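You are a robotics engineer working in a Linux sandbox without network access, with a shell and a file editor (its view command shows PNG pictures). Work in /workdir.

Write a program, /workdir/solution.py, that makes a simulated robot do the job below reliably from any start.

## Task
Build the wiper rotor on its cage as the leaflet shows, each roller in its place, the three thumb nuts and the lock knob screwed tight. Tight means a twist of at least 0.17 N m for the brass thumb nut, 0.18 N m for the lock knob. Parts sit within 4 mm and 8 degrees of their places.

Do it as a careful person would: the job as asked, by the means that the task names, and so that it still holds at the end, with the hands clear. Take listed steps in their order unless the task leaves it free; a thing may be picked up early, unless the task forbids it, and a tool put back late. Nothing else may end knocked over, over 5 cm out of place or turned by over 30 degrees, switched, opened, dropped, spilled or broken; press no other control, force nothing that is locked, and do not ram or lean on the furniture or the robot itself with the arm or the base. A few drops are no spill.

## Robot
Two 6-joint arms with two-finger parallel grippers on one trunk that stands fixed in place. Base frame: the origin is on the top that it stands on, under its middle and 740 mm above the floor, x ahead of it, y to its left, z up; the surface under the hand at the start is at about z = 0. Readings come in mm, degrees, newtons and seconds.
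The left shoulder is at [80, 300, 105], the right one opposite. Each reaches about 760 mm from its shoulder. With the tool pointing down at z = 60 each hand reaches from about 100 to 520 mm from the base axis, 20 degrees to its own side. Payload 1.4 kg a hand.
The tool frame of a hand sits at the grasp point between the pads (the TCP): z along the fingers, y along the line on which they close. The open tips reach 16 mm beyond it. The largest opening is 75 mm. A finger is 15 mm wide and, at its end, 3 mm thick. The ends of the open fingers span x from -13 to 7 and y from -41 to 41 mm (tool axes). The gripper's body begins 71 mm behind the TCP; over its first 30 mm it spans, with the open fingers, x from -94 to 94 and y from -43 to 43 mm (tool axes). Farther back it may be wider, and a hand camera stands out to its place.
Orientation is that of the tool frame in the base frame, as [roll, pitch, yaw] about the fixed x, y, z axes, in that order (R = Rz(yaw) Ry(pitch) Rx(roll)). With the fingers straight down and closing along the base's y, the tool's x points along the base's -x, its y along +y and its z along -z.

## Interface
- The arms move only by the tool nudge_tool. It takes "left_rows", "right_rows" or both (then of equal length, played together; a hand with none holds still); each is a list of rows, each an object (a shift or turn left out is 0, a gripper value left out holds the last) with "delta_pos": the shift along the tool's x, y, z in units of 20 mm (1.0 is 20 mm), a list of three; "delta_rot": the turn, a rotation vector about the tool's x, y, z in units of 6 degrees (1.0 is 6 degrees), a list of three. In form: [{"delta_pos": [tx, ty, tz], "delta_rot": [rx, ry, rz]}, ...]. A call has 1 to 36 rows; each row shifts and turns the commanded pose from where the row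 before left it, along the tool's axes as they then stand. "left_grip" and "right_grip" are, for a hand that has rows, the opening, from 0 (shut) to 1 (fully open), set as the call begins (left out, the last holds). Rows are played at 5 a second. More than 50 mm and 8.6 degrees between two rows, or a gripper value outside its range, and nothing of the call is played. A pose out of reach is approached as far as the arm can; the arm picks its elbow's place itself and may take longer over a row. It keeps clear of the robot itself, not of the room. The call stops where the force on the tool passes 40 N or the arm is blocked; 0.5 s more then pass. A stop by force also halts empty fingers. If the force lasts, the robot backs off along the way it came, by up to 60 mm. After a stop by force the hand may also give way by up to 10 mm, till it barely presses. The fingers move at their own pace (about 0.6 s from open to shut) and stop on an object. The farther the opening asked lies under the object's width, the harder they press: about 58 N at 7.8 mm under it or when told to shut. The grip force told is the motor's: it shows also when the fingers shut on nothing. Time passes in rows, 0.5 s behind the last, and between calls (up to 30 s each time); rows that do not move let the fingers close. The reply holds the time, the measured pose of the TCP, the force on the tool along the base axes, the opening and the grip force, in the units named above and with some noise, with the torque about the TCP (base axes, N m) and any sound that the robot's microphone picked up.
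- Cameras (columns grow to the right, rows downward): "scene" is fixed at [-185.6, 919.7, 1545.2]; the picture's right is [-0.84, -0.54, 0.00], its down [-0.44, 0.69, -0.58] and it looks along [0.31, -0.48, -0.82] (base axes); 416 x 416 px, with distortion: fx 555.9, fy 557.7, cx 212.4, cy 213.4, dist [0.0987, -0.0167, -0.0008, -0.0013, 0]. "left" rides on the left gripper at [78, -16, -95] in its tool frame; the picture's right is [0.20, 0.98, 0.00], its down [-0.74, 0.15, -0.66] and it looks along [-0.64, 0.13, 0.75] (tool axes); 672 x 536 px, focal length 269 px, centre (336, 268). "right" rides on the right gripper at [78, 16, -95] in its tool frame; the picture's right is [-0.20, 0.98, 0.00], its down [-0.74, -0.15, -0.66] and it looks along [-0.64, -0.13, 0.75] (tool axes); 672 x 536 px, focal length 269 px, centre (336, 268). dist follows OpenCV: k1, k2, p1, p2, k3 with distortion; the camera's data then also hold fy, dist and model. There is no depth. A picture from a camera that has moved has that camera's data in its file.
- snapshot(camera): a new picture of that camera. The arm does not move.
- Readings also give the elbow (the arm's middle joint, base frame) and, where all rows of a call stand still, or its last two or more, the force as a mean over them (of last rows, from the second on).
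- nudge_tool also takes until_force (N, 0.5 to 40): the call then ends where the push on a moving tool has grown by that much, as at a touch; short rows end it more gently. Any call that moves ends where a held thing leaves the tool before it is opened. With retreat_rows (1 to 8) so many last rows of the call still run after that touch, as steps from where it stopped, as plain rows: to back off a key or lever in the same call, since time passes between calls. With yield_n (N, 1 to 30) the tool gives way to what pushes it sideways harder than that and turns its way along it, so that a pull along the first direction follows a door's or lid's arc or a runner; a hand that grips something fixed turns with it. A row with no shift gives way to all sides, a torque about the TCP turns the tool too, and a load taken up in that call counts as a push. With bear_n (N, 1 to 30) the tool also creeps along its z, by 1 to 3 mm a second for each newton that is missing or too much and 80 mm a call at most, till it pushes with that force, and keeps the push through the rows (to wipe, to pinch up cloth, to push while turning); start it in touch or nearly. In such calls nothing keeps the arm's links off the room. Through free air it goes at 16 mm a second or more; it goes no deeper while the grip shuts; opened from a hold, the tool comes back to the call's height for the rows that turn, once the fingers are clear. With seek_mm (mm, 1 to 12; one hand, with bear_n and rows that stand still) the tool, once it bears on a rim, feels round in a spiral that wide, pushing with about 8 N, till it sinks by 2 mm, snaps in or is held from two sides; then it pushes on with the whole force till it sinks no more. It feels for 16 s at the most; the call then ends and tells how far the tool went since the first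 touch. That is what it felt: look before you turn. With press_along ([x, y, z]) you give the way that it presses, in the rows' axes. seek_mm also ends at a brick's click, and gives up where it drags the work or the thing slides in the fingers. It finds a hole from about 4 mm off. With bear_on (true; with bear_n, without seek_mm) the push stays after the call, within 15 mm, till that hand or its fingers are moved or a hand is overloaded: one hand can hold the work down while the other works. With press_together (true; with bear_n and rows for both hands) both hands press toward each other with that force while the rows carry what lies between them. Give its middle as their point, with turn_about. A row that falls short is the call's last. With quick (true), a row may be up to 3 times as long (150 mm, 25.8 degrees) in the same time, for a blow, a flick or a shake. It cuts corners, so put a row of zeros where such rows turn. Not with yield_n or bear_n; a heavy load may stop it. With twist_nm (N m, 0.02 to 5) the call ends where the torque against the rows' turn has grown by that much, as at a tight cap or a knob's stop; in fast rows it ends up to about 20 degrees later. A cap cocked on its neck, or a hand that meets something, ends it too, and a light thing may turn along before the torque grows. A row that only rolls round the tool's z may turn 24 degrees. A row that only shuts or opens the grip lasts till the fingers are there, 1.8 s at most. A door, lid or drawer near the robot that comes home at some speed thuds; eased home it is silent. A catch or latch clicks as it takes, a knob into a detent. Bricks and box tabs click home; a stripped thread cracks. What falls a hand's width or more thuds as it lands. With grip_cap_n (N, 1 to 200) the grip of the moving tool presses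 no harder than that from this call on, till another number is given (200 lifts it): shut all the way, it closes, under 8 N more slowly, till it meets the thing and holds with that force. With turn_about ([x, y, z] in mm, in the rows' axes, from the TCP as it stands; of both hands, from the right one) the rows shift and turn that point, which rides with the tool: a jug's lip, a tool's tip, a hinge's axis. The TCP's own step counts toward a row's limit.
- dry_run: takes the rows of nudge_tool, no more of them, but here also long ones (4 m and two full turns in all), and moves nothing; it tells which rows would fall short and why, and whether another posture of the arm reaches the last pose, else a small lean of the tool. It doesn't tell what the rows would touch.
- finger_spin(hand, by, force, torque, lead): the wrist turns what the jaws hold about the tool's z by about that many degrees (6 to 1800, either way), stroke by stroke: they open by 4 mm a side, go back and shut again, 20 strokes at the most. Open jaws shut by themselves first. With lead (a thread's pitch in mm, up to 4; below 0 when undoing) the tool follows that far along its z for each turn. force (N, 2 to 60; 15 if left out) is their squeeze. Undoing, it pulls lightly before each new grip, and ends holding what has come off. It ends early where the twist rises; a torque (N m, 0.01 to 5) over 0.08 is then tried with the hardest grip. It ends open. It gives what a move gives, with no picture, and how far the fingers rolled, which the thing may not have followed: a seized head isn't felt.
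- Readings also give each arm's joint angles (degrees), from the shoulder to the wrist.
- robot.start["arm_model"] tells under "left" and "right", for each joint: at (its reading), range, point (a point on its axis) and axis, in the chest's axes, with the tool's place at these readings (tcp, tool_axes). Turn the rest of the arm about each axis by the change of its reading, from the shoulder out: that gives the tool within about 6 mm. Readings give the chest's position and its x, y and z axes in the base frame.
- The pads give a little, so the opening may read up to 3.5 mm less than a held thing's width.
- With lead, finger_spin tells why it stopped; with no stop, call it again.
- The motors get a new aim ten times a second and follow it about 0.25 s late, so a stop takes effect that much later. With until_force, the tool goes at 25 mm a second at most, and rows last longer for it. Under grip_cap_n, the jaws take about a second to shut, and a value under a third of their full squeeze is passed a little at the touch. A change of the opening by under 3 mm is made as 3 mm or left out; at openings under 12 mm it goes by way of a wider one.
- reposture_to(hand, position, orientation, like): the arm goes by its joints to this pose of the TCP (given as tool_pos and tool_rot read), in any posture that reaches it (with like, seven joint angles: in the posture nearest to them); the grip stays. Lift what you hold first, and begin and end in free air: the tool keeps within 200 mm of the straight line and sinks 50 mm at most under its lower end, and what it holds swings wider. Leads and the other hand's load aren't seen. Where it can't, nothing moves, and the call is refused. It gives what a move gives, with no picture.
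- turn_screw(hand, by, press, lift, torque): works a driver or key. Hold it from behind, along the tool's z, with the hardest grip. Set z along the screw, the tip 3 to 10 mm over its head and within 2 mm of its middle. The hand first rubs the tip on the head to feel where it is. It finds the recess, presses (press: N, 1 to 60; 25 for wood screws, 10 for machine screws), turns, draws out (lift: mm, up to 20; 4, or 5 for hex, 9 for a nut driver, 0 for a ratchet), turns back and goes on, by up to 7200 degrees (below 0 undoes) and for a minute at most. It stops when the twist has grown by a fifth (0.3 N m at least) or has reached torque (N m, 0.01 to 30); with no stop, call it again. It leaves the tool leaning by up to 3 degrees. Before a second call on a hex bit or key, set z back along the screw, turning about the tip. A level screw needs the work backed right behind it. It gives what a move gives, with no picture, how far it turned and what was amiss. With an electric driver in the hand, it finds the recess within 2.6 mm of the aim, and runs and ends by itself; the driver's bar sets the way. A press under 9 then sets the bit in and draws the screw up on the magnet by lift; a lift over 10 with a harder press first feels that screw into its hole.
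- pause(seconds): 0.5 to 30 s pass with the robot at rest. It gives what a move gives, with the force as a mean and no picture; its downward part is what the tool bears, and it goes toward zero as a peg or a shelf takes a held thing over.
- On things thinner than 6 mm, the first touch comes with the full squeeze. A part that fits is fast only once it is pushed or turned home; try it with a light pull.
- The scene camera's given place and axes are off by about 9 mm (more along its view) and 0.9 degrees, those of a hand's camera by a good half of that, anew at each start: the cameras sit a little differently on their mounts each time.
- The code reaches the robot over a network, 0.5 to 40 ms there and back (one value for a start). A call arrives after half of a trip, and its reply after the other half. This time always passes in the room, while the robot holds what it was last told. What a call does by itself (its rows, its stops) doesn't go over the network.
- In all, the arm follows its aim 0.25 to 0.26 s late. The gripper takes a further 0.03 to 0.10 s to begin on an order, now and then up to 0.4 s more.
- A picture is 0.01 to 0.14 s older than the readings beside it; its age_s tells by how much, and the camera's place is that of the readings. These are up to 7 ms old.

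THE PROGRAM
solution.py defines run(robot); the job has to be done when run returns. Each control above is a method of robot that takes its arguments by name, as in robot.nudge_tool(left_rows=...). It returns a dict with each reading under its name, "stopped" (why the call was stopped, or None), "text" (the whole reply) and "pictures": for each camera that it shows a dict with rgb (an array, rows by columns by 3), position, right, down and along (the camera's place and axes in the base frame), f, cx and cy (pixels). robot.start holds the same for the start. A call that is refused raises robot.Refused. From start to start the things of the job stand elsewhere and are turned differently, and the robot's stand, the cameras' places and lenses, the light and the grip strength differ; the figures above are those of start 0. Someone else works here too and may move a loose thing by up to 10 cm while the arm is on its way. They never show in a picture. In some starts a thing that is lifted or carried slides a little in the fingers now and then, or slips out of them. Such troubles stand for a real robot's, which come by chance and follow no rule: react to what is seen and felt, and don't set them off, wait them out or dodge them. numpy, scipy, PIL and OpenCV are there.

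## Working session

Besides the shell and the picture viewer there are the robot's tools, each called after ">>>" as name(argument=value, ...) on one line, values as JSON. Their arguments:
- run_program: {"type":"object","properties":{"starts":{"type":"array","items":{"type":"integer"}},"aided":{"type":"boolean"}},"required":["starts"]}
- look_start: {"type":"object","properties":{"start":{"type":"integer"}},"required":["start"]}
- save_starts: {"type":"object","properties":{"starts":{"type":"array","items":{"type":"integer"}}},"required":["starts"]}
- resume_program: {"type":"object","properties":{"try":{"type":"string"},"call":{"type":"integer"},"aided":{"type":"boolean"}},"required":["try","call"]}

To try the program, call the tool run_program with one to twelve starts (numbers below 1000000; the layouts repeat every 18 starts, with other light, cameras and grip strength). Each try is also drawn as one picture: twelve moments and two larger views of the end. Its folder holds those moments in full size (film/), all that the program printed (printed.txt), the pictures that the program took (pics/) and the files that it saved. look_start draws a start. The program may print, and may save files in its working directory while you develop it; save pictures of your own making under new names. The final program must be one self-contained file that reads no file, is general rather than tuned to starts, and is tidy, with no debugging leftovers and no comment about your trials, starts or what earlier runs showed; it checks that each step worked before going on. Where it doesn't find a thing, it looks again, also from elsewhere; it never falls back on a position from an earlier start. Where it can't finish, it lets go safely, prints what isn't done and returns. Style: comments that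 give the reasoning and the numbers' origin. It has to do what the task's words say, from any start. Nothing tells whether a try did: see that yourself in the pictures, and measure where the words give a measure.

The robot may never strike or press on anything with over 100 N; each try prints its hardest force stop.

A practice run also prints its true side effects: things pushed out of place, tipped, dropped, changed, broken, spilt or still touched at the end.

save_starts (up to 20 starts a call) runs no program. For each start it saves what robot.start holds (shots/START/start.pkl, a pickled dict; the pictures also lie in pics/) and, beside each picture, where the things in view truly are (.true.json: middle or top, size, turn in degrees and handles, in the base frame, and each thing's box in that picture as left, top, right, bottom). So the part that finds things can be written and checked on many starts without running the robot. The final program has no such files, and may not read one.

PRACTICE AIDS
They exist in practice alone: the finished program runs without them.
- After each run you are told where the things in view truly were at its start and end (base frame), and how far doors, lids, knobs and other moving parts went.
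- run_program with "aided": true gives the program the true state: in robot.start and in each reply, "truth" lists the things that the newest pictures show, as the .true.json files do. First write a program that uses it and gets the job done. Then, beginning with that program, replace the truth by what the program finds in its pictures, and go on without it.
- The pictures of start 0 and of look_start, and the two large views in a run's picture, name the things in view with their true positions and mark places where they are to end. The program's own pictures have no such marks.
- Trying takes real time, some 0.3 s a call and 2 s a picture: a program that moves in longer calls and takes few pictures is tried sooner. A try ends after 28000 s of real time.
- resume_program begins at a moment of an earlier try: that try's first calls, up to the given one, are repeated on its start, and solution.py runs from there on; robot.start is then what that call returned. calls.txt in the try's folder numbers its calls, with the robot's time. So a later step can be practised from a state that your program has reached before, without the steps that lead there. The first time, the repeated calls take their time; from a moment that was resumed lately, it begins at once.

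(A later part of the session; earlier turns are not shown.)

```bash
cd /workdir; cat src/f_calib.py src/g_survey.py src/h_find.py
```

```text
# ---------------------------------------------------------------- calibration

# What a calibrated arm still misses in a single picture (mm and degrees).
SLACK = np.array([0.4, 0.4, 0.4, 0.08, 0.08, 0.08])


def blobs(mask, least):
    count, _, stats, middles = cv2.connectedComponentsWithStats(mask.astype(np.uint8))
    return [middles[i] for i in range(1, count) if stats[i, cv2.CC_STAT_AREA] >= least]


def find_dots(view):
    """The pixels of the red and the yellow dot and the jig's pose that they give, or None.

    Brown rollers, brass nuts and the leaflet's drawings have like colours, so a pair counts only at about
    the right distance and with the grey plate round both dots.
    """
    reds = blobs((view.red > 0.6) & (abs(view.blue) < 0.3), 8)
    yellows = blobs((view.blue < -0.55) & (view.red > 0.05) & (view.red < 0.45) & (view.light > 0.05), 8)
    grey = (abs(view.red) < 0.17) & (abs(view.blue) < 0.2)
    apart = DOTS["red"] - DOTS["yellow"]
    plate = np.vstack([circle(14, 10, DOTS[name])[:, :3] for name in ("red", "yellow")]
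                      + [polygon([(0, -72), (55, -72), (55, 72), (0, 72)], 10, 10)[:, :3]])
    best, found = 0.7, None
    for pair in ([red, yellow] for red in reds for yellow in yellows):
        a, b = view.on_level(pair, 10)
        scale = np.linalg.norm(a - b) / np.linalg.norm(apart)
        if not 0.8 < scale < 1.25:
            continue
        turn = rmat(Z * (heading(a - b) - heading(apart)))
        T = pose((a + b) / 2 - turn @ (DOTS["red"] + DOTS["yellow"]) / 2 * [scale, scale, 1], turn)
        pixel, _ = view.locate(apply(T, plate * [scale, scale, 1]))
        score = grey[pixel].mean()
        if score > best:
            best, found = score, (np.array(pair), T)
    return found


def error_rows(function, errors):
    """The twist of a pose for a unit change of each of the arm's errors."""
    here = function(errors)
    return np.array([between(here, function(errors + step)) for step in 0.01 * np.eye(len(errors))]).T / 0.01


def calibrate_on_dots(arm, sightings):
    """The first, rough fit of the arm's errors: to the middles of two dots in each picture."""
    dots = np.array([DOTS["red"], DOTS["yellow"]])
    index = np.arange(len(arm.errors))
    for noise in (20, 10, 5, 3, 2, 1.5, 1.5):
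        equations = Equations(len(index))
        equations.expect(index, ERROR_MEAN - arm.errors, ERROR_SPREAD)
        for view, pixels in sightings:
            def seen(errors):
                view.T = arm.camera(view.q, errors)
                return view.project(dots)[0].ravel()
            rows = np.array([seen(arm.errors + step) - seen(arm.errors) for step in 0.01 * np.eye(len(index))]).T / 0.01
            missed = pixels.ravel() - seen(arm.errors)
            equations.add(index, rows, missed, 1 / (noise ** 2 + missed ** 2))
        arm.errors = arm.errors + equations.solve()


def fingers_in(view):
    """The two fingers as things, where the calibration puts them."""
    return [Thing("finger", finger_shape(sign), view.tool @ pose(Y * sign * view.gap / 2)) for sign in (1, -1)]


def calibrate_on_edges(arm, views, finger_views, jig, parts, reaches):
    """Fits the arm's errors to the edges of the jig, of the fingers and of parts that stand on the table.

    Each picture's slack and each part's place on the table are fitted along with them.
    """
    own = np.arange(len(arm.errors))
    slack_index = len(own) + np.arange(6 * len(views)).reshape(-1, 6)
    part_index = len(own) + slack_index.size + np.arange(2 * len(parts)).reshape(-1, 2)
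    chains = [error_rows(lambda e: arm.camera(view.q, e), arm.errors) for view in views]
    for reach in reaches:
        equations = Equations(len(own) + slack_index.size + part_index.size)
        equations.expect(own, ERROR_MEAN - arm.errors, ERROR_SPREAD)
        for index in part_index:
            equations.expect(index, np.zeros(2), [3, 3])
        for view, chain, index in zip(views, chains, slack_index):
            view.update(view.slack)
            equations.expect(index, -view.slack, SLACK)
            for thing, place in [(jig, [])] + list(zip(parts, part_index)):
                match = Match(view, thing, reach, [jig] + parts)
                rows = match.rows(view.eye)
                equations.add(np.r_[own, index, place].astype(int), np.c_[-rows @ chain, -rows, rows[:, :len(place)]],
                              match.offset, match.weights())
        for view in finger_views:
            view.update(view.slack)
            to_world = np.kron(np.eye(2), view.tool[:3, :3])
            for finger in fingers_in(view):
                match = Match(view, finger, 2 * reach, masked=False)
                equations.add(own[MOUNT], -match.rows(view.eye) @ to_world, match.offset, match.weights())
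        step = equations.solve()
        arm.errors = arm.errors + step[own]
        for view, index in zip(views, slack_index):
            view.slack = view.slack + step[index]
        for part, index in zip(parts, part_index):
            part.T = shifted(part.T, np.r_[step[index], 0])
    for view in views:
        view.update(view.slack)


# ---------------------------------------------------------------- the first look round

# The camera looks straight down from about 420 mm; the first joint then sweeps it over the table.
SURVEY_POSTURE = np.array([0.0, -3, 82, 86, 50, 90])
SURVEY_SWINGS = np.arange(-125, 44, 28)


def sweep(swings):
    return [SURVEY_POSTURE + [swing, 0, 0, 0, 0, 0] for swing in swings]


def raise_hand(hand):
    """Straight up from the start, where the fingers may hang between the rods; the tool leans as reach demands."""
    T = hand.goal
    hand.line(pose([T[0, 3], T[1, 3], 240], tool_turn(0, 22)))


def first_obstacles(hand, other):
    """Before the table is known, all of it counts as high as the rods, and its far side as a wall (the leaflet)."""
    x, y = np.mgrid[-200:700:12, -900:900:12].reshape(2, -1)
    lid = np.c_[x, y, np.full(x.size, ROD_TOP)][np.hypot(x - 60, abs(y) - 300) > 190]
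    y, z = np.mgrid[-900:900:12, 180:400:12].reshape(2, -1)
    wall = np.c_[np.full(y.size, 600), y, z]
    # The first joints' zero errors of a few degrees turn each arm's idea of the base frame, so the trunk counts thicker.
    others = [trunk_points(22), apply(inv(other.arm.foot()), arm_points(other.arm, other.q, other.gap))]
    return Obstacles([apply(hand.arm.foot(), points) for points in [lid, wall] + others])


def trunk_points(extra=0.0):
    """The trunk in the base frame: a pole that leans back, on a round foot."""
    foot, pole = (surface(Thing("trunk", Shape([drum(radius + extra, 0, top)]), np.eye(4)), 8) for radius, top in ((48, 35), (26, 700)))
    return np.vstack([foot, pole + pole[:, 2:] * (TRUNK_LEAN - Z)])


# The thin plate that the left arm stands on, in the base frame.
FOOT_PLATE = np.mgrid[24:97:6, 201:400:6, 1:2].reshape(3, -1).T


def arm_points(arm, q, gap):
    """Points all over an arm and its hand, in the world."""
    middles, radii = limb_balls(arm, q)
    skin = unit(box((-1, 0, 1), (-1, 0, 1), (-1, 0, 1)))
    corners = np.vstack(gripper_outline(gap) + [apply(arm.told_mount, CAMERA_BOX)])
    gripper = ((corners[:, None] + corners[None, ::3]) / 2).reshape(-1, 3)
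    return np.vstack([(middles[:, None] + radii[:, None, None] * skin).reshape(-1, 3), apply(arm.tool(q), gripper)])


def go_and_look(hand, q, obstacles, opening=None):
    hand.travel(q, obstacles, opening)
    return hand.look()


def jig_postures(hand, obstacles, count):
    """Postures from which the jig shows above the fingers, as unlike each other as can be, in a short round."""
    chance = np.random.default_rng(1)
    middle, found = apply(inv(hand.arm.foot()), Z * 10), []
    for q in chance.uniform([-30, -25, 40, 25, 45, -105], [66, 50, 130, 85, 135, 105], (30000, 6)):
        jig = apply(inv(hand.arm.read_pose(q) @ hand.arm.told_mount), middle)
        if (150 < jig[2] and np.linalg.norm(jig) < 400 and abs(jig[0]) < 0.7 * jig[2] and -0.65 < jig[1] / jig[2] < -0.2
                and obstacles.clearance(hand.arm, q, 75) > 35):
            found.append(q)
        if len(found) == 80:
            break
    chosen = [hand.q]
    for _ in range(min(count, len(found))):
        chosen.append(max(found, key=lambda q: min(span(q, c) for c in chosen)))
    postures = [chosen.pop(0)]
    while chosen:
        postures.append(chosen.pop(int(np.argmin([span(postures[-1], q) for q in chosen]))))
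    return postures[1:]


def place_arm(arm, views):
    """Puts the arm roughly into the jig's frame, by the dots in the views."""
    sightings = [(view, dots) for view in views for dots in [find_dots(view)] if dots]
    if not sightings:
        raise Failed("the jig's coloured dots are not to be seen")
    places = np.array([T[:2, 3] for _, (_, T) in sightings])
    apart = np.linalg.norm(places[:, None] - places, axis=2)
    best = np.minimum(apart, 80).sum(axis=1).argmin()
    T = sightings[best][1][1]
    arm.placement = inv(pose([T[0, 3], T[1, 3], 0], T[:3, :3])) @ arm.placement
    calibrate_on_dots(arm, [(view, pixels) for (view, (pixels, _)), far in zip(sightings, apart[best]) if far < 80])
    for view in views:
        view.update()


def look_round(hand, other):
    """Surveys the table with shut fingers, which hide least, then calibrates the arm on close views of the jig."""
    views, obstacles = [], first_obstacles(hand, other)
    for swings in (SURVEY_SWINGS, SURVEY_SWINGS[:1:-1] - 14):
        views += [go_and_look(hand, q, obstacles, 0) for q in sweep(swings)]
        if any(map(find_dots, views)):
            break
    place_arm(hand.arm, views)
    obstacles = first_obstacles(hand, other)
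    close = [go_and_look(hand, q, obstacles, 75) for q in jig_postures(hand, obstacles, 8) if hand.route(q, obstacles, 75)]
    views += close
    hand.travel(PARKED, obstacles)
    place_arm(hand.arm, views)
    calibrate_on_edges(hand.arm, views, [], PLATE, [], (6, 5, 4, 3))
    calibrate_on_edges(hand.arm, views, close, JIG, [], (4, 3, 3, 2, 2))
    return views


# ---------------------------------------------------------------- finding things on the table


class Patch:
    """A grid of cells over a piece of the table."""

    CELL = 3.0

    def __init__(self, low, high):
        self.x, self.y = np.mgrid[low[0]:high[0]:self.CELL, low[1]:high[1]:self.CELL]

    def from_above(self, view, image, z):
        """What an image of the view holds where each cell shows at the height z; 0 outside it."""
        lens = np.array([[view.f, 0, view.centre[0]], [0, view.f, view.centre[1]], [0, 0, 1]])
        back = inv(view.T)
        H = lens @ np.c_[back[:3, 1] * self.CELL, back[:3, 0] * self.CELL, apply(back, [self.x[0, 0], self.y[0, 0], z])]
        depth = H[2, 0] * np.arange(self.x.shape[1]) + H[2, 1] * np.arange(self.x.shape[0])[:, None] + H[2, 2]
        return cv2.warpPerspective(image, H, self.x.shape[::-1], flags=cv2.INTER_NEAREST | cv2.WARP_INVERSE_MAP) * (depth > 30)

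    def count(self, views, colour, z):
        """For each cell, how many views see it at the height z, and how many of them see the colour there."""
        marks = np.array([self.from_above(view, view.open * (1 + view.coloured(colour)), z) for view in views])
        return (marks > 0).sum(axis=0), (marks == 2).sum(axis=0)

    def near(self, at, radius):
        return np.hypot(self.x - at[0], self.y - at[1]) < radius

    def within(self, T, x, y):
        """The cells in a rectangle of the frame T."""
        local = apply(inv(T), np.dstack([self.x, self.y, 0 * self.x]))
        return (local[..., 0] > x[0]) & (local[..., 0] < x[1]) & (local[..., 1] > y[0]) & (local[..., 1] < y[1])

    def relief(self, views):
        """How high things may stand on each cell: wherever a picture shows the mat, its line of sight is empty."""
        levels = np.array([4, 11, 18, 27, 37, 50, 65, 85, 110, 140, 175, 210, 250, 290])
        seen, empty = np.swapaxes([self.count(views, "mat", z) for z in levels], 0, 1)
        # Shiny parts mirror the mat now and then, so of many pictures a few may disagree.
        return np.r_[0, levels[1:], 330][np.cumprod(empty <= seen // 8, axis=0).sum(axis=0)]

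    def points(self, height):
        """Points on the tops and the walls of a map of heights."""
        height = ndimage.maximum_filter(height, 2)[::2, ::2]
        x, y, lowest = self.x[::2, ::2], self.y[::2, ::2], ndimage.minimum_filter(height, 3)
        points = [np.c_[x[height > 0], y[height > 0], height[height > 0]]]
        for z in range(3, 330, 7):
            wall = (lowest < z) & (z < height)
            points.append(np.c_[x[wall], y[wall], np.full(wall.sum(), z)])
        return np.vstack(points)

    def spots(self, votes, patterns, count):
        """The best places for any of the patterns (parts at the origin): votes on its face, and none just round it."""
        size = int((patterns[0].kind.size + 8) / self.CELL)
        cells = np.mgrid[-size:size + 1, -size:size + 1].reshape(2, -1).T * self.CELL
        scores = []
        for pattern in patterns:
            face = on_face(pattern, cells).reshape(2 * size + 1, -1)
            away = ndimage.distance_transform_edt(~ndimage.binary_fill_holes(face), self.CELL)
            halo = (away > 3.5) & (away < 9.5)
            scores.append(cv2.filter2D(votes, -1, face / face.sum() - 0.7 * halo / halo.sum()))
        score, which = np.max(scores, axis=0), np.argmax(scores, axis=0)
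        peaks = np.argwhere((score == ndimage.maximum_filter(score, 7)) & (score > 0.2))
        best = sorted(map(tuple, peaks), key=lambda cell: -score[cell])[:count]
        return [shifted(patterns[which[cell]].T, [self.x[cell], self.y[cell], 0]) for cell in best]


def face_level(part):
    """The height at which a part's colour shows best: flanks mirror the mat, faces that look up do not."""
    if part.upright:
        return part.middle[2] + part.kind.face - part.kind.waist
    low, high = part.heights()
    return low + min(0.75 * (high - low), 25)


def on_face(part, places):
    """Which of the places the part covers, as seen from straight above."""
    return part.hides(np.c_[places, np.full(len(places), -20.0)], part.middle + Z * 1e5)


def colour_share(part, views):
    """How much of a part's face has its colour in the views."""
    places = part.middle[:2] + grid(part.kind.size, 2)
    places = places[on_face(part, places)]
    points = np.c_[places, np.full(len(places), face_level(part))]
    shares = [view.coloured(part.kind.colour)[pixel][clear].mean()
              for view in views for pixel, clear in [view.locate(points)] if clear.any()]
    return float(np.median(shares)) if shares else 0.0


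def likeness(share, part, views):
    """How like the part the pictures look, from 0 to 1: by the share of its edges that show, and by its colour."""
    return share * (0.4 + 0.6 * colour_share(part, views))


def behind_arm(view, arm, point):
    """Whether an arm hides a point: the camera's own up to the elbow, or the other one, which is parked."""
    own = arm is view.arm
    middles, radii = limb_balls(arm, view.q if own else PARKED)
    return (from_line(middles, view.eye, point) < radii - 8)[:16 if own else None].any()


def good_views(thing, views, count=5):
    """The views that show most of a thing, from near by."""
    points, arms = surface(thing, 9), {view.arm for view in views}
    shares = [view.locate(points)[1].mean() * (not any(behind_arm(view, arm, thing.at) for arm in arms)) for view in views]
    ranked = sorted(zip(shares, views), key=lambda pair: np.linalg.norm(pair[1].eye - thing.at) / (pair[0] + 0.01) ** 3)
    return [view for share, view in ranked if share > 0.6][:count]


ON_TABLE = np.array([8, 8, 0.5, 0.01, 0.01, 20])  # how far off a first guess of a part on the table may be
ANYHOW = np.array([8, 8, 8, 10, 10, 20])


def on_plate(at):
    return -80 < at[0] < 75 and abs(at[1]) < 85


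def examine(part, views, others):
    """Fits a part, from a rough pose, to the views.  Returns its likeness and the part as fitted."""
    kind, views = part.kind, good_views(part, views)
    # One picture may take a part that lies for one that stands, or the other way round.
    if len(views) < (1 if part.upright else 2):
        return 0.0, part
    # The ring often leans on its stand, and what has fallen onto the jig may lean on the cage.
    leaning = kind is RING or on_plate(part.middle)
    spread = ANYHOW if leaning else ON_TABLE
    share, part = fit(part, around(part.T, 6, 3), views, spread, others, reaches=(10, 8, 6, 5, 4, 3, 2) if kind is RING else (4, 3, 2, 2))
    if kind in (RING, COUPLING):
        share, part = fit(part, [part.T @ pose(turn=rmat(Z * by)) for by in range(0, kind.period, 5)], views, spread, others)
    return likeness(share, part, views), part


def candidates(kind, tilt, views, patch, others):
    """Parts of a kind that may rest on the patch with this tilt, each with its likeness."""
    whole_turn = 180 if kind.either_way else 360
    turns = range(0, whole_turn, 15) if tilt % 180 else range(0, 120, 10) if kind is SPIDER else [0]
    patterns = [kind.resting(Z * 7 * (kind is RING), rmat(Z * turn) @ rmat(-Y * tilt)) for turn in turns]
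    level = face_level(patterns[0])
    plate = patch.within(np.eye(4), (-80, 75), (-85, 85))
    seen, hits = np.where(plate, patch.count(views, kind.colour, level + 10), patch.count(views, kind.colour, level))
    votes = hits / np.maximum(seen, min(2, len(views)))
    parts = [kind.at(T) for T in patch.spots(votes, patterns, kind.count + 4)]
    return [examine(kind.at(shifted(part.T, Z * 10 * on_plate(part.middle))), views, others) for part in parts]


def overlap(a, b):
    return np.linalg.norm((a.middle - b.middle)[:2]) < 0.6 * (min(a.kind.radius, 28) + min(b.kind.radius, 28))


def find_parts(wanted, views, patch, known, fallen=False):
    """Finds as many as it can of the wanted parts (a list of kinds); the best fit wins where two lie at one place."""
    scored = [pair for kind in KINDS if kind in wanted for tilt in (kind.tilts if fallen else [0])
              for pair in candidates(kind, tilt, views, patch, [JIG] + known)]
    found = []
    for score, part in sorted(scored, key=lambda pair: -pair[0]):
        missing = wanted.count(part.kind) > sum(other.kind is part.kind for other in found)
        if score > 0.55 and missing and not any(overlap(part, other) for other in found + known):
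            part.score = score
            found.append(part)
    return found


def base_frame(hands):
    """Where the robot's base truly lies in the world, by the two shoulders."""
    left, right = (apply(hand.arm.foot(), hand.arm.shoulder) for hand in hands)
    turn = rmat(Z * (heading(left - right) - 90))
    return pose((left + right) / 2 * [1, 1, 0] - turn @ [60, 0, 0], turn)


def fixed_points(views, patch, base, parts):
    """Points on everything that stays where it is: the robot, the jig, the ring's stand, the leaflet and the like."""
    height = patch.relief(views)
    # The jig and the robot have models of their own.  Beside its feet the robot hides the mat, and behind them the table ends.
    known = patch.within(np.eye(4), (-92, 86), (-97, 97)) | patch.within(base, (-900, 125), (-900, 900))
    for part in parts:
        known |= patch.near(part.at, part.kind.radius + 10)
    height[~ndimage.binary_opening((height > 0) & ~known, np.ones((3, 3)))] = 0
    # Where no mat shows behind a thing, the relief is as high as can be.  Only the leaflet, at the far side, is tall.
    seen, hits = patch.count(views, "white", 8)
    height = np.where(patch.within(base, (480, 900), (-900, 900)), height, np.minimum(height, 60 * (seen > 0)))
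    # The ring's stand is a white rectangle with rails 12 mm high; the ring hides some of it.
    white = ndimage.binary_opening((hits > 0.6 * seen) & ~patch.within(np.eye(4), (-85, 80), (-90, 90)), np.ones((2, 2)))
    for part in parts:
        if part.kind is not RING:
            white &= ~patch.near(part.at, part.kind.radius + 5)
    labels, _ = ndimage.label(ndimage.binary_dilation(white | (patch.count(views, "tan", 15)[1] > 0.5 * seen), iterations=2))
    for number, cells in enumerate(ndimage.find_objects(labels), 1):
        own = white & (labels == number)
        if own.sum() > 30 and 70 < max(labels[cells].shape) * patch.CELL < 220:
            height[ndimage.binary_dilation(labels == number, iterations=3)] = 0
            height[ndimage.find_objects(own.astype(int))[0]] = 12
    plate = np.mgrid[-80:76:5, -85:86:5, 3:11:7].reshape(3, -1).T
    return [patch.points(height), plate, surface(JIG, 4), apply(base, np.vstack([trunk_points(), FOOT_PLATE, FOOT_PLATE * [1, -1, 1]]))]
```

```bash
cd /workdir; cat src/i_plan.py src/j_bench.py
```

```text
# ---------------------------------------------------------------- the steps, and the ways to do them


class Step:
    """A part's place ("seat"), and the heights of the tip and of the ledges on which it may catch on its way there."""

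    def __init__(self, kind, where, seat, ledges):
        self.kind, self.seat, self.entry = kind, seat, ledges[0]
        self.name = f"the {kind.name} {where}"
        self.bottom = seat[2, 3]
        self.ledges = [z for z in ledges if z > self.bottom + 3]
        # A nut or knob drops over the plain lead-in of its stud and then rests on the thread.
        self.threaded = kind in (NUT, KNOB)
        self.rest = self.entry - LEAD_IN if self.threaded else self.bottom
        self.begun = False  # whether a hand has set out for the place with a part

    def at_height(self, z, turn=0.0):
        return shifted(self.seat, Z * (z - self.bottom)) @ pose(turn=rmat(Z * turn))


LEAD_IN = 5.5
SHAFT_TOP = SPIDER_SEAT + SPIDER.height
# The leaflet's pictures 2, 3, 5 and 6: each rod's rollers from the bottom up.  The ring (picture 4) lies halfway.
ROLLERS = {"red": (LONG, SHORT, MEDIUM, MEDIUM), "green": (MEDIUM, MEDIUM, SHORT, LONG), "yellow": (SHORT, LONG, LONG, SHORT)}


def leaflet_steps():
    """The leaflet's pictures 2 to 11."""
    steps, tops, rod = [], dict.fromkeys(RODS, CAGE_TOP), (ROD_TOP, ROD_SHOULDER)
    for layer in range(4):
        if layer == 2:
            steps.append(Step(RING, "on the rods", pose(Z * tops["red"]), rod))
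            tops = {name: z + RING.height for name, z in tops.items()}
        for name, kinds in ROLLERS.items():
            steps.append(Step(kinds[layer], f"in layer {layer + 1} of the {name} rod", pose(RODS[name] + Z * tops[name]), rod))
            tops[name] += kinds[layer].height
    steps.append(Step(SPIDER, "on the rods", pose(Z * SPIDER_SEAT), (ROD_TOP,)))
    steps += [Step(NUT, f"on the {name} rod", pose(at + Z * (SPIDER_SEAT + 6)), (ROD_TOP,)) for name, at in RODS.items()]
    shaft = (SHAFT_TOP, SPIDER_SEAT + 60.5, SPIDER_SEAT + 41.6)
    return steps + [Step(kind, "on the shaft", pose(Z * (SPIDER_SEAT + z)), shaft) for kind, z in ((DISC, 28.2), (COUPLING, 41.6), (KNOB, 61.8))]


# The last 16 mm of a finger's pad, a wedge, in the tool frame.
PAD = np.array([[x, 0, z] for z in range(17) for x in range(-20, 8) if x >= -4 - 0.93 * (16 - z)], float)


def grip_at(at, turn):
    """The tool's pose in which the pads' lowest corner is as high as a point, and their lowest 9 mm centre on it."""
    pad = PAD @ turn.T
    lowest = pad[:, 2].min()
    return pose(at - np.r_[pad[pad[:, 2] < lowest + 9, :2].mean(axis=0), lowest], turn)


def grips_on(part, pitch, cramped=False):
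    """The poses of the tool, in a part's frame, in which it can take that part with the fingers leant by pitch.

    For a cramped place there are more of them, also near the part's top, where the jig's plate is not in the way.
    """
    kind = part.kind
    if part.upright:
        if kind is RING:
            # Across its wall, between two holes, so that the fingers go down between the rods.
            spots = [(polar(40, b + aside), b + aside + way) for b in (60, 180, 300) for aside in (0, -18, 18) for way in (90, -90)]
        else:
            # The coupling is drawn round but is 24 mm across one way and 28 the other, in step with its hexagon.
            spots = [(np.zeros(3), b) for b in range(0, 360, 6 if cramped else 60 if kind is COUPLING else 15)]
        heights = {kind.reach, max(kind.reach, min(kind.height - 6, 14))} if cramped else {kind.reach}
        return [grip_at(at + Z * height, tool_turn(bearing, pitch)) for at, bearing in spots for height in heights]
    # What has fallen over is taken across its axis, with the pads reaching 6 mm below it.
    bearings = range(0, 360, 15) if part.tilt > 160 else heading(part.T[:3, 2]) + np.array([0, 180])
    at = part.middle - Z * min(6, part.middle[2] - part.heights()[0] - 2.5)
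    return [inv(part.T) @ grip_at(at, tool_turn(bearing, pitch)) for bearing in bearings]


def from_above(kind, grip):
    """A grip on a part that may go on either way up, counted from the end that is to be its top."""
    return pose(Z * kind.height, rmat(X * 180)) @ grip if kind.either_way and grip[2, 2] > 0 else grip


def width_of(part):
    """How wide a part is where the fingers take it."""
    return part.kind.width if part.upright or part.kind is SPIDER else 2 * part.kind.radius


def opening_for(part):
    return width_of(part) + 13


def release_for(kind):
    return kind.width + 7


def hung_up(part):
    """Whether a loose part is on a rod or the shaft; nothing else is higher than the cage."""
    return part.heights()[0] > CAGE_TOP + 3


def hover_for(part):
    """How far above its grip the hand waits and looks, and how far it lifts: clear of the part's top and of its rod."""
    low, high = part.heights()
    tip = SHAFT_TOP if part.kind in (DISC, COUPLING, KNOB) else ROD_TOP
    return max(35, high - low - part.kind.reach + 12, (tip + 12 - low) * hung_up(part))


def comfort(q):
    """Less near a joint's limit, with a straight elbow or with a wrist that is bent far aside."""
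    return min(room(q), 10) / 2 - max(55 - q[2], 0) / 4 - abs(q[4] - 90) / 12


def rate_column(hand, T, heights, gap, obstacles, least=3.0):
    """How good it is to move the tool straight up and down through these heights above T; None if it can't be done."""
    postures = []
    for height in heights:
        postures.append(hand.arm.solve(shifted(T, Z * height)))
        if postures[-1] is None or any(span(postures[-1], q) < 50 for q in hand.refused):
            return None
    clear = 20.0
    for q in postures:
        clear = min(clear, obstacles.from_arm(hand.arm, q, gap))
        if clear < least:
            return None
    return min(map(comfort, postures)) - 40 / clear


def rate_on_table(hand, part, grip, obstacles):
    """How good a grip is for taking a part from the table or setting it down there."""
    rise = hover_for(part)
    return rate_column(hand, part.T @ grip, (0, rise / 2, rise), opening_for(part), obstacles)


def pick_options(hand, part, pitch, obstacles, cramped=False):
    """The grips with which a hand can take a part, each with its rating."""
    rated = [(rate_on_table(hand, part, grip, obstacles), grip) for grip in grips_on(part, pitch, cramped)]
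    return [(rating, grip) for rating, grip in rated if rating is not None]


ABOVE = 20.0  # a part comes in so far above the tip that it has to go over


def lowest_height(hand, grip, step, turn, obstacles):
    """How far down its rod the hand can take a part before the gripper or the arm comes near anything."""
    lowest = step.entry
    for z in np.linspace(step.entry, step.rest, int((step.entry - step.rest) / 7) + 2):
        q = hand.arm.solve(step.at_height(z, turn) @ grip)
        if q is None or obstacles.from_arm(hand.arm, q, release_for(step.kind)) < 3:
            break
        lowest = z
    return lowest


def place_option(hand, grip, step, obstacles, rotor):
    """The best turn of the part for this step, with its rating, or None.

    The less it has to slide by itself the better, and the rotor should not hide the tip from the camera.
    """
    heights = (ABOVE, 0, max(step.rest, step.ledges[-1] - 10) - step.entry)
    rated = [(rate_column(hand, step.at_height(step.entry, turn) @ grip, heights, release_for(step.kind), obstacles), turn)
             for turn in range(0, 360, step.kind.period or 15)]

    def drawback(turn):
        eye = (step.at_height(step.entry + ABOVE, turn) @ grip @ hand.arm.told_mount)[:3, 3]
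        tip = apply(step.at_height(step.entry), circle(4, 1)[:, :3])
        hidden = np.any([part.hides(tip, eye) for part in rotor], axis=0).mean() if rotor else 0
        return (lowest_height(hand, grip, step, turn, obstacles) - step.rest) / 15 + 6 * hidden

    best = sorted(pair for pair in rated if pair[0] is not None)[-7:]
    return max([(rating - drawback(turn), turn) for rating, turn in best], default=None)


def looking_postures(arm, target):
    """Postures in which the camera looks down at a point from 20 or 30 cm, with the fingers out of the way."""
    for bearing in range(-180, 180, 15):
        for distance, elevation, pitch in ((190, 30, 38), (200, 45, 22), (260, 50, 20), (280, 35, 35), (330, 65, 5)):
            eye = target - distance * polar(math.cos(math.radians(elevation)), bearing, -math.sin(math.radians(elevation)))
            turn = tool_turn(bearing, pitch)
            q = arm.solve(pose(eye - turn @ arm.told_mount[:3, 3], turn), 4)
            if q is not None:
                yield q


# ---------------------------------------------------------------- the bench: what lies where


class Bench:
    """The two hands and what is known of the things on the table."""

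    def __init__(self, robot):
        self.hands = [Hand(robot, "left"), Hand(robot, "right")]
        self.active = self.hands[0]  # the hand that is at work; the other one is parked
        self.base, self.fixed, self.loose, self.mounted = None, [], [], []
        self.doubted = []  # parts that were not there when a hand came for them
        self.chance = np.random.default_rng(0)

    def other(self, hand):
        return self.hands[hand is self.hands[0]]

    def missing(self):
        """The kinds of the parts whose place is not known."""
        known = [part.kind for part in self.loose + self.mounted + [hand.held for hand in self.hands if hand.held]]
        return [kind for kind in KINDS for _ in range(kind.count - known.count(kind))]

    def obstacles(self, hand, without=None, planning=False):
        """All that the hand has to avoid, but for one part.  In planning, the other arm counts as parked."""
        other = self.other(hand)
        points = self.fixed + [surface(part, 3.5) for part in self.loose + self.mounted if part is not without]
        return Obstacles(points + [arm_points(other.arm, PARKED if planning else other.q, other.gap)])

    def table(self):
        return Patch(apply(self.base, [-150, -780, 0]), apply(self.base, [780, 780, 0]))

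    def survey(self):
        """Calibrates both arms and finds the parts."""
        for hand in self.hands:
            raise_hand(hand)
        for hand in self.hands:
            hand.travel(PARKED, first_obstacles(hand, self.other(hand)))
        views = [view for hand in self.hands for view in look_round(hand, self.other(hand))]
        self.base = base_frame(self.hands)
        self.loose = find_parts(self.missing(), views, self.table(), [])
        if self.missing():
            for hand in self.hands:
                obstacles = first_obstacles(hand, self.other(hand))
                views += [go_and_look(hand, q, obstacles, 0) for q in sweep(SURVEY_SWINGS[:0:-1] - 14)]
                hand.travel(PARKED, obstacles)
            self.loose += find_parts(self.missing(), views, self.table(), self.loose)
        self.fixed = fixed_points(views, self.table(), self.base, self.loose)

    def park(self, hand):
        if span(hand.q, PARKED) > 30:
            hand.travel(PARKED, self.obstacles(hand))

    def go(self, hand, q, opening=None, then=()):
        """Takes a hand to a posture, with the other one parked."""
        self.park(self.other(hand))
        self.active = hand
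        hand.travel(q, self.obstacles(hand), opening, then)

    def views_from(self, hand, postures):
        """Pictures from those of the postures that the hand can get to; its fingers shut, to hide less."""
        for q in postures:
            try:
                self.go(hand, q, 0)
            except Blocked:
                continue
            yield hand.look()

    def views_of(self, target):
        """Pictures of a point from up to three sides with the active hand, then with the other."""
        for hand in (self.active, self.other(self.active)):
            obstacles, chosen = self.obstacles(hand, planning=True), []
            for q in sorted(looking_postures(hand.arm, target), key=lambda q: span(q, hand.q)):
                sight = target - hand.arm.camera(q)[:3, 3]
                # The fingers stay 90 mm high, above any part whose place is not known.
                if (len(chosen) < 3 and all(angle(sight, old) > 30 for _, old in chosen)
                        and hand.arm.tool(q)[2, 3] > 90 and obstacles.clearance(hand.arm, q, hand.gap) > 22):
                    chosen.append((q, sight))
            yield from self.views_from(hand, [q for q, _ in chosen])

    def find_in(self, views, patch):
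        """Notes the missing parts that show in the views.  Returns whether all are known now."""
        # What a hand has come for twice in vain is likely something else.
        false = [part for part in self.doubted if sum(overlap(part, other) for other in self.doubted) > 1]
        self.loose += find_parts(self.missing(), views, patch, self.loose + self.mounted + false, fallen=True)
        return not self.missing()

    def search(self, near):
        """Looks for the missing parts: round a place, then all over the table."""
        views = []
        for view in self.views_of(near * [1, 1, 0]):
            views.append(view)
            if len(views) > 1 and self.find_in(views, Patch(near - 250, near + 250)):
                return
        for hand in (self.active, self.other(self.active)):
            views += self.views_from(hand, sweep(SURVEY_SWINGS + self.chance.uniform(-14, 14)))
            if self.find_in(views, self.table()):
                return
        self.doubted = []
        raise Lost("not to be found: " + ", ".join(kind.name for kind in self.missing()))

    def anchor(self, view, hiders):
        """Finds a picture's slack by the edges of the jig and the spider, so that it shows the tips just where they are."""
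        index = np.arange(6)
        for reach in (6, 4, 3, 2):
            equations = Equations(6)
            equations.expect(index, -view.slack, 2 * SLACK)
            for thing in [PLATE, ROD_TIPS] + [part for part in self.mounted if part.kind is SPIDER]:
                match = Match(view, thing, reach, [JIG] + self.mounted + hiders)
                equations.add_edges(index, -match.rows(view.eye), match)
            view.update(view.slack + equations.solve())


# How far a part may sit from where it was thought to be in the fingers (tool axes): they centre it between
# them, but it can slide along the pads and swivel about the line between them.
IN_HAND = np.array([1.5, 0.3, 1.5, 1, 2, 1])
SLID = np.array([6, 0.5, 6, 1.5, 15, 1.5])


def gauge(bench, hand):
    """Measures where the held part is relative to the jig.  Returns the twist by which it was not where it was thought.

    Its pose in the hand is then set so that the readings give that relation, which also takes up what the
    arm's calibration misses just here.
    """
    if not hand.holds():
        raise Failed("it has slipped out of the fingers")
    view, kind = hand.look(), hand.held.kind
    bench.anchor(view, [kind.at(view.tool @ hand.held.T)])
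    guess, axes = kind.at(view.tool @ hand.held.T), view.tool[:3, :3]
    hiders = [JIG, Gripper(view.tool, view.gap)] + bench.mounted

    def fitted(spread, slides, swivels):
        starts = [view.tool @ twisted(hand.held.T, np.array([x, 0, z, 0, swivel, 0]), Z * 8) for x, z in slides for swivel in swivels]
        return fit(guess, starts, [view], spread, hiders, axes, masked=False, reaches=(4, 3, 3, 2, 2))

    share, part = fitted(IN_HAND, grid(3, 1.5), [0])
    first = share
    if share < 0.65:
        wide = fitted(SLID, grid(12, 2), range(-24, 25, 6))
        if wide[0] > share + 0.12:
            share, part = wide
    LOG_("gauge", first, share, between(guess.T, part.T), view.slack)
    if share < 0.3:
        raise Failed("it does not show between the fingers as it should")
    hand.held.T = inv(hand.tool) @ part.T
    return between(guess.T, part.T)


def on_rod_in(bench, view, step):
    """The step's part at the height where it best fits a picture, and its likeness there."""
    bench.anchor(view, [step.kind.at(step.at_height(step.rest))])
    scored = []
    for z in np.r_[step.rest, step.bottom:step.entry + 2:2.5]:
        T = step.at_height(z)
        share, part = fit(step.kind.at(T), [T], [view], [0.3, 0.3, 1.5, 1, 1, 1], [JIG] + bench.mounted, reaches=(3, 2, 2))
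        scored.append((likeness(share, part, [view]), part))
        if scored[0][0] > 0.8:
            break
    return max(scored, key=lambda pair: pair[0])


def seen_on_rod(bench, step):
    """The step's part as it shows on its rod or shaft, at whatever height; None if it is not there."""
    scored = []
    for view in bench.views_of(step.at_height(step.rest + step.kind.height / 2)[:3, 3]):
        scored.append(on_rod_in(bench, view, step))
        LOG_("seen", scored[-1][0], scored[-1][1].at[2] - step.rest)
        if scored[-1][0] > 0.65 or len(scored) == 3:
            break
    score, part = max(scored, key=lambda pair: pair[0], default=(0, None))
    return part if score > 0.5 else None
```

```bash
cd /workdir; cat src/k_work.py src/l_run.py
```

```text
# ---------------------------------------------------------------- taking parts and setting them down

# The wrist cannot point the fingers straight down as high as the rods' tips, so parts are mounted with leaning
# fingers.  At the table they can lean from about 40 degrees back to 45 forward.
MOUNTING_PITCHES = (30, 24, 36, 42, 50, 55, 60)


class Way:
    """Which hand takes which part, and how (the tool's pose in the part's frame); where it goes, if onto the table."""

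    def __init__(self, rating, hand, part, grip, landing=None):
        self.rating, self.hand, self.part, self.grip, self.landing = rating, hand, part, grip, landing


def direct_way(bench, step, parts):
    """The best way in which one hand can take one of the parts and mount it, or None."""
    ways, period = [], step.kind.period or 15
    for hand in bench.hands:
        everything = bench.obstacles(hand, planning=True)
        near = [bench.obstacles(hand, part, planning=True) for part in parts]
        for pitch in MOUNTING_PITCHES:
            placings = {}
            for part, obstacles in zip(parts, near):
                # A part that lies is taken with the fingers leant back, and stands up as they lean forward.
                table_pitch = pitch - part.tilt * (not part.upright)
                for rating, grip in pick_options(hand, part, table_pitch, obstacles) if table_pitch > -42 else []:
                    top_grip = from_above(step.kind, grip)
                    # Grips that differ by whole periods of the part are mounted alike.
                    alike = round(heading(top_grip[:3, 1])) % period, round(top_grip[2, 2], 1), round(top_grip[2, 3])
                    if alike not in placings:
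                        placings[alike] = top_grip[2, 2] < 0 and place_option(hand, top_grip, step, everything, bench.mounted)
                    if placings[alike]:
                        rating += placings[alike][0] - abs(pitch - 30) / 3 + (hand is bench.active)
                        ways.append(Way(rating, hand, part, grip))
            if any(way.hand is hand and way.rating > -4 for way in ways):
                break
    # What stands near the jig should go first, as the growing rotor will be in the way.
    return max(ways, key=lambda way: way.rating + max(160 - np.linalg.norm(way.part.middle[:2]), 0) / 5, default=None)


def free_spots(bench, kind, hands):
    """Places on the table for a part, with room for the fingers, that lie well for the hands; the best first."""
    x, y = np.mgrid[190:480:20, -560:561:20].reshape(2, -1)
    spots = apply(bench.base, np.c_[x, y, 0 * x])
    points = np.vstack(bench.fixed + [surface(part, 8) for part in bench.loose])
    free = cKDTree(points[:, :2]).query(spots[:, :2])[0] - kind.size
    # An arm is most at ease about 330 mm from its shoulder.
    shoulders = [apply(hand.arm.foot(), hand.arm.shoulder) * [1, 1, 0] for hand in hands]
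    awkward = np.max([abs(np.linalg.norm(spots - shoulder, axis=1) - 330) for shoulder in shoulders], axis=0)
    chosen = []
    for i in np.argsort(awkward / 3 - np.minimum(free, 75)):
        if free[i] > 12 and len(chosen) < 10 and all(np.linalg.norm(spots[i] - spot) > 40 for spot in chosen):
            chosen.append(spots[i])
    return chosen


def landing_pitches(kind, grip, tilt):
    """The fingers' pitches at which a part in this grip can be let go so that it settles with the tilt.

    Each comes with the pitch at which it would have just that tilt.  The less it has to rock the better.
    """
    axis = tool_turn(0, 0) @ grip[2, :3]
    lean = heading([axis[2], axis[0]])
    exact = {round(wrap(lean - sign * tilt, 180 if kind.either_way else 360), 1) for sign in (1, -1)}
    pairs = [(pitch - math.copysign(share * kind.catch, pitch), pitch) for share in (0, 0.4, 0.7, 1) for pitch in exact]
    return [pair for pair in pairs if -45 < pair[0] < 70]


def landing(hand, kind, grip, tilt, spot, obstacles):
    """The part as it is best let go over the spot and as it will then rest, or None."""
    def part_at(bearing, pitch):
        return kind.resting(spot, tool_turn(bearing, pitch) @ grip[:3, :3].T)

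    for pitch, exact in landing_pitches(kind, grip, tilt):
        rated = [(rate_on_table(hand, part_at(bearing, pitch), grip, obstacles), bearing) for bearing in range(0, 360, 15)]
        best = max([pair for pair in rated if pair[0] is not None], default=None)
        if best:
            return part_at(best[1], pitch), part_at(best[1], exact)
    return None


def table_picks(bench, parts):
    """The best ways to take one of the parts, for each hand and pitch; the best first."""
    picks = []
    for cramped in (False, True):
        for hand, part in itertools.product(bench.hands, parts):
            obstacles = bench.obstacles(hand, part, planning=True)
            for pitch in range(-40, 46, 5) if cramped or not part.upright else range(-40, 46, 10):
                options = sorted(pick_options(hand, part, pitch, obstacles, cramped), key=lambda pair: -pair[0])
                picks += [Way(rating - abs(pitch - 30) / 8, hand, part, grip) for rating, grip in options[:1 if part.upright else 2]]
        if any(way.rating > -8 for way in picks):
            break
    return sorted(picks, key=lambda way: -way.rating)


def relay_way(bench, step, parts):
    """A way to move one of the parts to where it can be mounted from; else to where it is nearer upright or easier to take."""
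    kind, picks, first = step.kind, table_picks(bench, parts), None
    nearest = min(bench.hands, key=lambda hand: np.linalg.norm(apply(hand.arm.foot(), hand.arm.shoulder)))
    for tilt in kind.tilts:
        able = [way for way in picks if tilt < way.part.tilt + 20 and landing_pitches(kind, way.grip, tilt)]
        # A part that is to be righted is taken with the pitch that leaves least for the way down.
        able.sort(key=lambda way: max(abs(landing_pitches(kind, way.grip, tilt)[0][1]), 45))
        for way in [way for hand in bench.hands for way in [way for way in able if way.hand is hand][:2]]:
            obstacles = bench.obstacles(way.hand, way.part, planning=True)
            spots = free_spots(bench, kind, [way.hand, nearest]) + free_spots(bench, kind, [way.hand])
            landings = filter(None, (landing(way.hand, kind, way.grip, tilt, spot, obstacles) for spot in spots))
            for release, settled in itertools.islice(landings, 4):
                relay = Way(way.rating, way.hand, way.part, way.grip, release)
                if direct_way(bench, step, [settled]):
                    return relay
                first = first or relay
    if first is None:
        raise Failed(f"no hand can get at a {kind.name}")
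    return first


def pick(bench, way):
    """Looks at a part from close above, takes it and lifts it."""
    hand, part, kind = way.hand, way.part, way.part.kind
    rise, T = Z * hover_for(part), part.T @ way.grip
    bench.go(hand, hand.posture(shifted(T, rise)), opening_for(part), then=[hand.posture(T)])
    view = hand.look()
    bench.loose.remove(part)
    spread = [5, 5, 0.7, 2, 2, 5] if kind is RING else [5, 5, 0.7, 0.01, 0.01, 5]
    share, seen = fit(part, around(part.T, 10, 2), [view], spread, [JIG] + bench.mounted + bench.loose, reaches=(5, 4, 3, 2, 2))
    LOG_("pick fit", kind.name, share, colour_share(seen, [view]), between(part.T, seen.T))
    if likeness(share, seen, [view]) < 0.5:
        # If it is found here again, the next try will come from another side.
        hand.refused.append(hand.q)
        bench.doubted.append(part)
        raise Failed("it is no longer where it was")
    T = seen.T @ way.grip
    if any(hand.arm.solve(shifted(T, share * rise), 0.3) is None for share in (0, 0.5, 1)):
        bench.loose.append(seen)
        raise Blocked("seen from close by, it is out of reach in this way")
    hand.settle(hand.posture(shifted(T, rise)))
    why = hand.play(hand.line_rows(T, 7)) or hand.play(hand.still(4), 0)
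    LOG_("shut", hand.gap, between(T, hand.tool)[:3], hand.force, why)
    # The pads give, so the gap reads up to 3.5 mm less than the part's width.
    if why or not -5.5 < hand.gap - width_of(part) < 4.5:
        bench.doubted.append(part)
        hand.grip(opening_for(part))
        hand.line(shifted(T, rise), 9)
        raise Failed("the fingers missed it")
    # The fingers have pushed the part to the middle between them.
    in_hand = inv(hand.tool) @ seen.T
    grip = inv(shifted(in_hand, -Y * apply(in_hand, way.grip[:3, 3])[1]))
    hand.held = kind.at(inv(from_above(kind, grip)))
    hand.line(shifted(hand.goal, rise), 9)


def set_down(bench, hand, part):
    """Puts the held part on the table in the pose of "part", and lifts the open fingers away."""
    grip, rise = inv(hand.held.T), Z * hover_for(part)
    T = part.T @ grip
    bench.go(hand, hand.posture(shifted(T, rise)), then=[hand.posture(T)])
    # The command goes 2 mm too low, so that the part surely touches.
    hand.line(shifted(T, -Z * 2), 5)
    LOG_("set down", part.kind.at(hand.tool @ hand.held.T).heights(), hand.force)
    hand.held = None
    hand.grip(hand.gap + 13)
    hand.line(shifted(T, rise), 7)


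def put_away(bench, hand):
    """Sets the held part down on a free spot, upright if it can."""
    kind, grip, obstacles = hand.held.kind, inv(hand.held.T), bench.obstacles(hand, planning=True)
    for tilt in kind.tilts:
        for spot in free_spots(bench, kind, [hand]):
            found = landing(hand, kind, grip, tilt, spot, obstacles)
            if found:
                return set_down(bench, hand, found[0])
    raise Failed(f"there is no place to set the {kind.name} down")


# ---------------------------------------------------------------- putting parts on


def held_height(hand):
    return (hand.tool @ hand.held.T)[2, 3]


def stir(hand, step, turn, radius):
    """Presses the part lightly on the ledge that it has caught on, and circles it till its bore finds the way.

    The arm yields by a millimetre to each newton, so a command 5 mm too low presses with 5 N.  What has to
    fit in its turn as well is rocked to and fro meanwhile.
    """
    z, grip = held_height(hand) - 5, inv(hand.held.T)
    rock = {RING: 1.5, SPIDER: 1.5, COUPLING: 2 * radius}.get(step.kind, 0)
    shares = np.r_[np.linspace(0.3, 1, 14), 1, 1, 0.8, 0.5, 0, 0]
    hand.move([hand.posture(shifted(step.at_height(z, turn + rock * share * math.sin(0.7 * i)), polar(radius * share, 50 * i)) @ grip)
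               for i, share in enumerate(shares)])


def lower(bench, hand, step, turn):
    """Takes the held part down over the tip and each ledge.  Returns whether it went all the way."""
    grip = inv(hand.held.T)
    lowest = lowest_height(hand, grip, step, turn, bench.obstacles(hand))
    for ledge in step.ledges:
        goal = max(ledge - 12, lowest - 5)
        for radius in (3, 5, 7, None):
            hand.line(step.at_height(goal, turn) @ grip, 4)
            LOG_("lower", goal - ledge, between(step.at_height(ledge, turn), hand.tool @ hand.held.T), hand.force)
            if held_height(hand) < ledge - 3.2:
                break
            if radius is None:
                return False
            stir(hand, step, turn, radius)
    if step.threaded:
        # Its 5 mm of lead-in are too little to go by the readings of so soft an arm.
        gauge(bench, hand)
        LOG_("on the stud", between(step.at_height(step.rest, turn), hand.tool @ hand.held.T))
        return held_height(hand) < step.rest + LEAD_IN / 2
    if goal > lowest - 2:
        hand.line(step.at_height(lowest - 2 * (lowest == step.rest), turn) @ grip, 9)
    LOG_("lowest", held_height(hand) - lowest, lowest - step.rest, hand.force)
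    return True


def withdraw(hand, step):
    """Lets go and lifts the fingers clear of the tip."""
    hand.held = None
    hand.grip(release_for(step.kind))
    T = hand.goal
    for height in (28, 22, 16):
        rows = hand.line_rows(shifted(T, Z * max(step.entry + height - T[2, 3], height - 6)), 14)
        if rows:
            return hand.move(rows)


def bring_over(bench, hand, step):
    """Brings the held part to just above its tip, upright as measured.  Returns the turn that it has there."""
    for _ in range(4):
        option = place_option(hand, inv(hand.held.T), step, bench.obstacles(hand, planning=True), bench.mounted)
        if option is None:
            break
        over, down = (hand.posture(step.at_height(z, option[1]) @ inv(hand.held.T)) for z in (step.entry + ABOVE, step.entry))
        try:
            bench.go(hand, over, then=[down])
        except Blocked:
            continue
        moved = gauge(bench, hand)
        q = hand.arm.solve(step.at_height(step.entry + 8, option[1]) @ inv(hand.held.T), 1)
        # If it has slid or swivelled much, the hand has to go to a new posture and measure again.
        if q is not None and np.linalg.norm(moved[:3]) < 5 and np.linalg.norm(moved[3:]) < 4:
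            for _ in range(3):
                if np.linalg.norm(hand.settle(q)[:2]) < 1.2:
                    break
            return option[1]
    raise Failed("it sits badly in the hand")


def put_on(bench, hand, step):
    """Takes the held part down its rod or the shaft and lets it go."""
    step.begun = True
    for _ in range(4):
        turn = bring_over(bench, hand, step)
        over = step.at_height(step.entry + ABOVE, turn) @ inv(hand.held.T)
        try:
            if lower(bench, hand, step, turn):
                return withdraw(hand, step)
        except Failed as trouble:
            print(f"While lowering {step.name}: {trouble}")
            if not hand.holds():
                return withdraw(hand, step)
        hand.line(over, 6)
    raise Failed("it would not go on")


# ---------------------------------------------------------------- screwing

# The task asks for 0.17 and 0.18 N m; the arm's friction adds up to 0.07 N m to a reading.
TIGHT = 0.25
# The threads have a pitch of 1 mm and take six turns.
MOST_TURNING = 9 * 360


def widest_stroke(bench, step):
    """The hand, grip and range of turns that give the longest stroke round a nut or knob.

    The wrist's own roll is of no use, as the fingers lean; the whole hand swings about the stud.
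    """
    best, turns = (0,), np.arange(-180, 180, 4)
    for hand in bench.hands:
        obstacles = bench.obstacles(hand, planning=True)
        for pitch in (16, 20, 30, 42, 55):
            grip = grip_at(Z * (step.kind.reach + 1.5), tool_turn(0, pitch))
            free = [all(rate_column(hand, step.at_height(step.bottom, turn) @ grip, (0, step.rest - step.bottom + 1), gap, obstacles, 2.5)
                        is not None for gap in (step.kind.width - 1.5, release_for(step.kind))) for turn in turns]
            for stretch, in ndimage.find_objects(ndimage.label(free)[0]):
                low, high = turns[stretch][[0, -1]]
                hover = hand.arm.solve(step.at_height(step.rest + 16, (low + high) / 2) @ grip)
                rating = min(high - low, 140) - abs(pitch - 30) / 3
                if hover is not None and rating > best[0] and all(span(hover, q) > 50 for q in hand.refused):
                    best = (rating, hand, grip, low, high)
    if best[0] < 12:
        raise Failed("no hand can turn it")
    return best[1:]


def twist_about(hand, point):
    """The clockwise twist that the hand puts on an upright axis through the point, N m."""
    to_world = hand.arm.foot()[:3, :3]
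    return (to_world @ hand.torque + np.cross((hand.tool[:3, 3] - point) / 1000, to_world @ hand.force))[2]


def screw(bench, step, part):
    """Turns a nut or knob clockwise, stroke by stroke, till it withstands the twist that counts as tight."""
    hand, grip, low, high = widest_stroke(bench, step)
    middle, z, opening = (low + high) / 2, part.at[2], release_for(step.kind)
    LOG_("stroke", hand.name, low, high, angle(grip[:3, 2], -Z))

    def arc(start, end, pace=8.3):
        turns = np.linspace(start, end, int(abs(end - start) / pace) + 2)
        return [hand.posture(step.at_height(z, turn) @ grip) for turn in np.r_[start, turns]]

    def turn_now():
        return heading((inv(step.seat) @ hand.tool @ inv(grip))[:3, 0])

    def withstands():
        """The arm is a spring: a command 14 degrees past a seated nut twists it with about 0.4 N m."""
        hand.move(arc(turn_now(), middle + 7), opening)
        hand.play(arc(middle + 7, middle + 7) + arc(middle + 7, middle - 7, 2) + arc(middle - 7, middle - 7), 0)
        LOG_("test", twist_about(hand, part.at), turn_now() - middle, hand.gap)
        return hand.holds() and twist_about(hand, part.at) > TIGHT

    bench.loose.append(part)
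    try:
        bench.go(hand, hand.posture(step.at_height(max(z, step.rest - 2) + 16, middle) @ grip), opening + 4)
    finally:
        bench.loose.remove(part)
    turned, stops = 0, 0
    try:
        hand.line(step.at_height(z, middle) @ grip, 5)
        hand.lag = np.zeros(6)
        while turned < MOST_TURNING:
            hand.move(arc(turn_now(), high), opening)
            stopped = hand.play(arc(high, low), 0, twist_nm=TIGHT)
            if not hand.holds():
                raise Failed("the fingers lost it")
            turned += max(high - turn_now(), 10)
            z = max(step.bottom, part.at[2] - turned / 360 - 1)
            STROKE_(hand, step, stopped, high - turn_now(), turned, z)
            # A stroke is stopped by the twist beyond the friction, so three such stops in a row are proof too.
            stops = stops + 1 if stopped and "torque" in stopped else 0
            if (stopped or turned > (part.at[2] - step.bottom + 1) * 360) and (withstands() or stops == 3):
                return True
        return False
    finally:
        hand.move(arc(turn_now(), middle), opening)
        hand.line(step.at_height(step.rest + 14, middle) @ grip, 6)


# ---------------------------------------------------------------- the job

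# The task allows 4 mm; the pictures give a part's height to about 1.5 mm.
SEATED = 3.0


def bring(bench, step):
    """Takes a part to its place, or one stage nearer to it."""
    parts = [part for part in bench.loose if part.kind is step.kind]
    parts = [part for part in parts if hung_up(part)] or parts
    if not parts:
        raise Failed("none is known to be on the table")
    way = direct_way(bench, step, parts) or relay_way(bench, step, parts)
    LOG_("way", way.hand.name, way.rating, angle((way.part.T @ way.grip)[:3, 2], -Z), way.part.tilt, apply(inv(bench.base), way.part.at),
         way.landing and (apply(inv(bench.base), way.landing.at), way.landing.tilt))
    pick(bench, way)
    if way.landing is None:
        put_on(bench, way.hand, step)
    else:
        set_down(bench, way.hand, way.landing.kind.at(way.landing.T @ way.grip @ inv(from_above(step.kind, way.grip))))


def free_hand(bench):
    hand = bench.active
    if hand.held is not None and hand.holds():
        put_away(bench, hand)
    hand.held = None


def take_stock(bench, step):
    """Finds out where the part has got to.  Returns it if it rests in its place."""
    free_hand(bench)
    near = bench.active.tool[:3, 3]
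    bench.loose = [part for part in bench.loose if not hung_up(part)]
    part = seen_on_rod(bench, step) if step.begun and step.kind in bench.missing() else None
    if part is not None and part.at[2] < step.rest + SEATED:
        return part
    if part is not None:
        print(f"{step.name} has hung up {part.at[2] - step.rest:.0f} mm too high")
        bench.loose.append(part)
    elif bench.missing():
        bench.search(near)
    return None


def mount(bench, step):
    """Gets a part to rest in its place, whatever happens to it on the way."""
    searches = 0
    for _ in range(16):
        for action in (bring, take_stock):
            try:
                part = None if action is bring and bench.active.held else action(bench, step)
            except Failed as trouble:
                print(f"Trouble with {step.name}: {trouble}")
                searches += isinstance(trouble, Lost)
                continue
            if part is not None:
                return part
        if searches == 3:
            break
    raise Failed(f"{step.name} could not be mounted")


def tighten(bench, step, part):
    """Screws a nut or knob home, and looks whether it has gone down all the way."""
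    for _ in range(4):
        try:
            tight = screw(bench, step, part)
        except Failed as trouble:
            print(f"Trouble in screwing {step.name}: {trouble}")
            tight = None
        part = seen_on_rod(bench, step) or mount(bench, step)
        if tight is not None and part.at[2] < step.bottom + SEATED:
            if not tight:
                print(f"Not sure: the fingers slip on {step.name} before they feel it to be tight")
            return
    raise Failed(f"{step.name} could not be screwed home")


def run(robot):
    bench, steps = Bench(robot), leaflet_steps()
    try:
        bench.survey()
        while steps:
            step = steps[0]
            BEGIN_(bench, step)
            for hand in bench.hands:
                hand.refused = []
            part = mount(bench, step)
            if step.threaded:
                tighten(bench, step, part)
            bench.mounted.append(step.kind.at(step.seat))
            steps.pop(0)
    except Failed as trouble:
        print(f"Gave up: {trouble}.  Not done: " + "; ".join(step.name for step in steps))
    try:
        if bench.fixed:
            free_hand(bench)
            bench.park(bench.active)
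    except Failed as trouble:
        print(f"The hands could not be cleared away: {trouble}")
```

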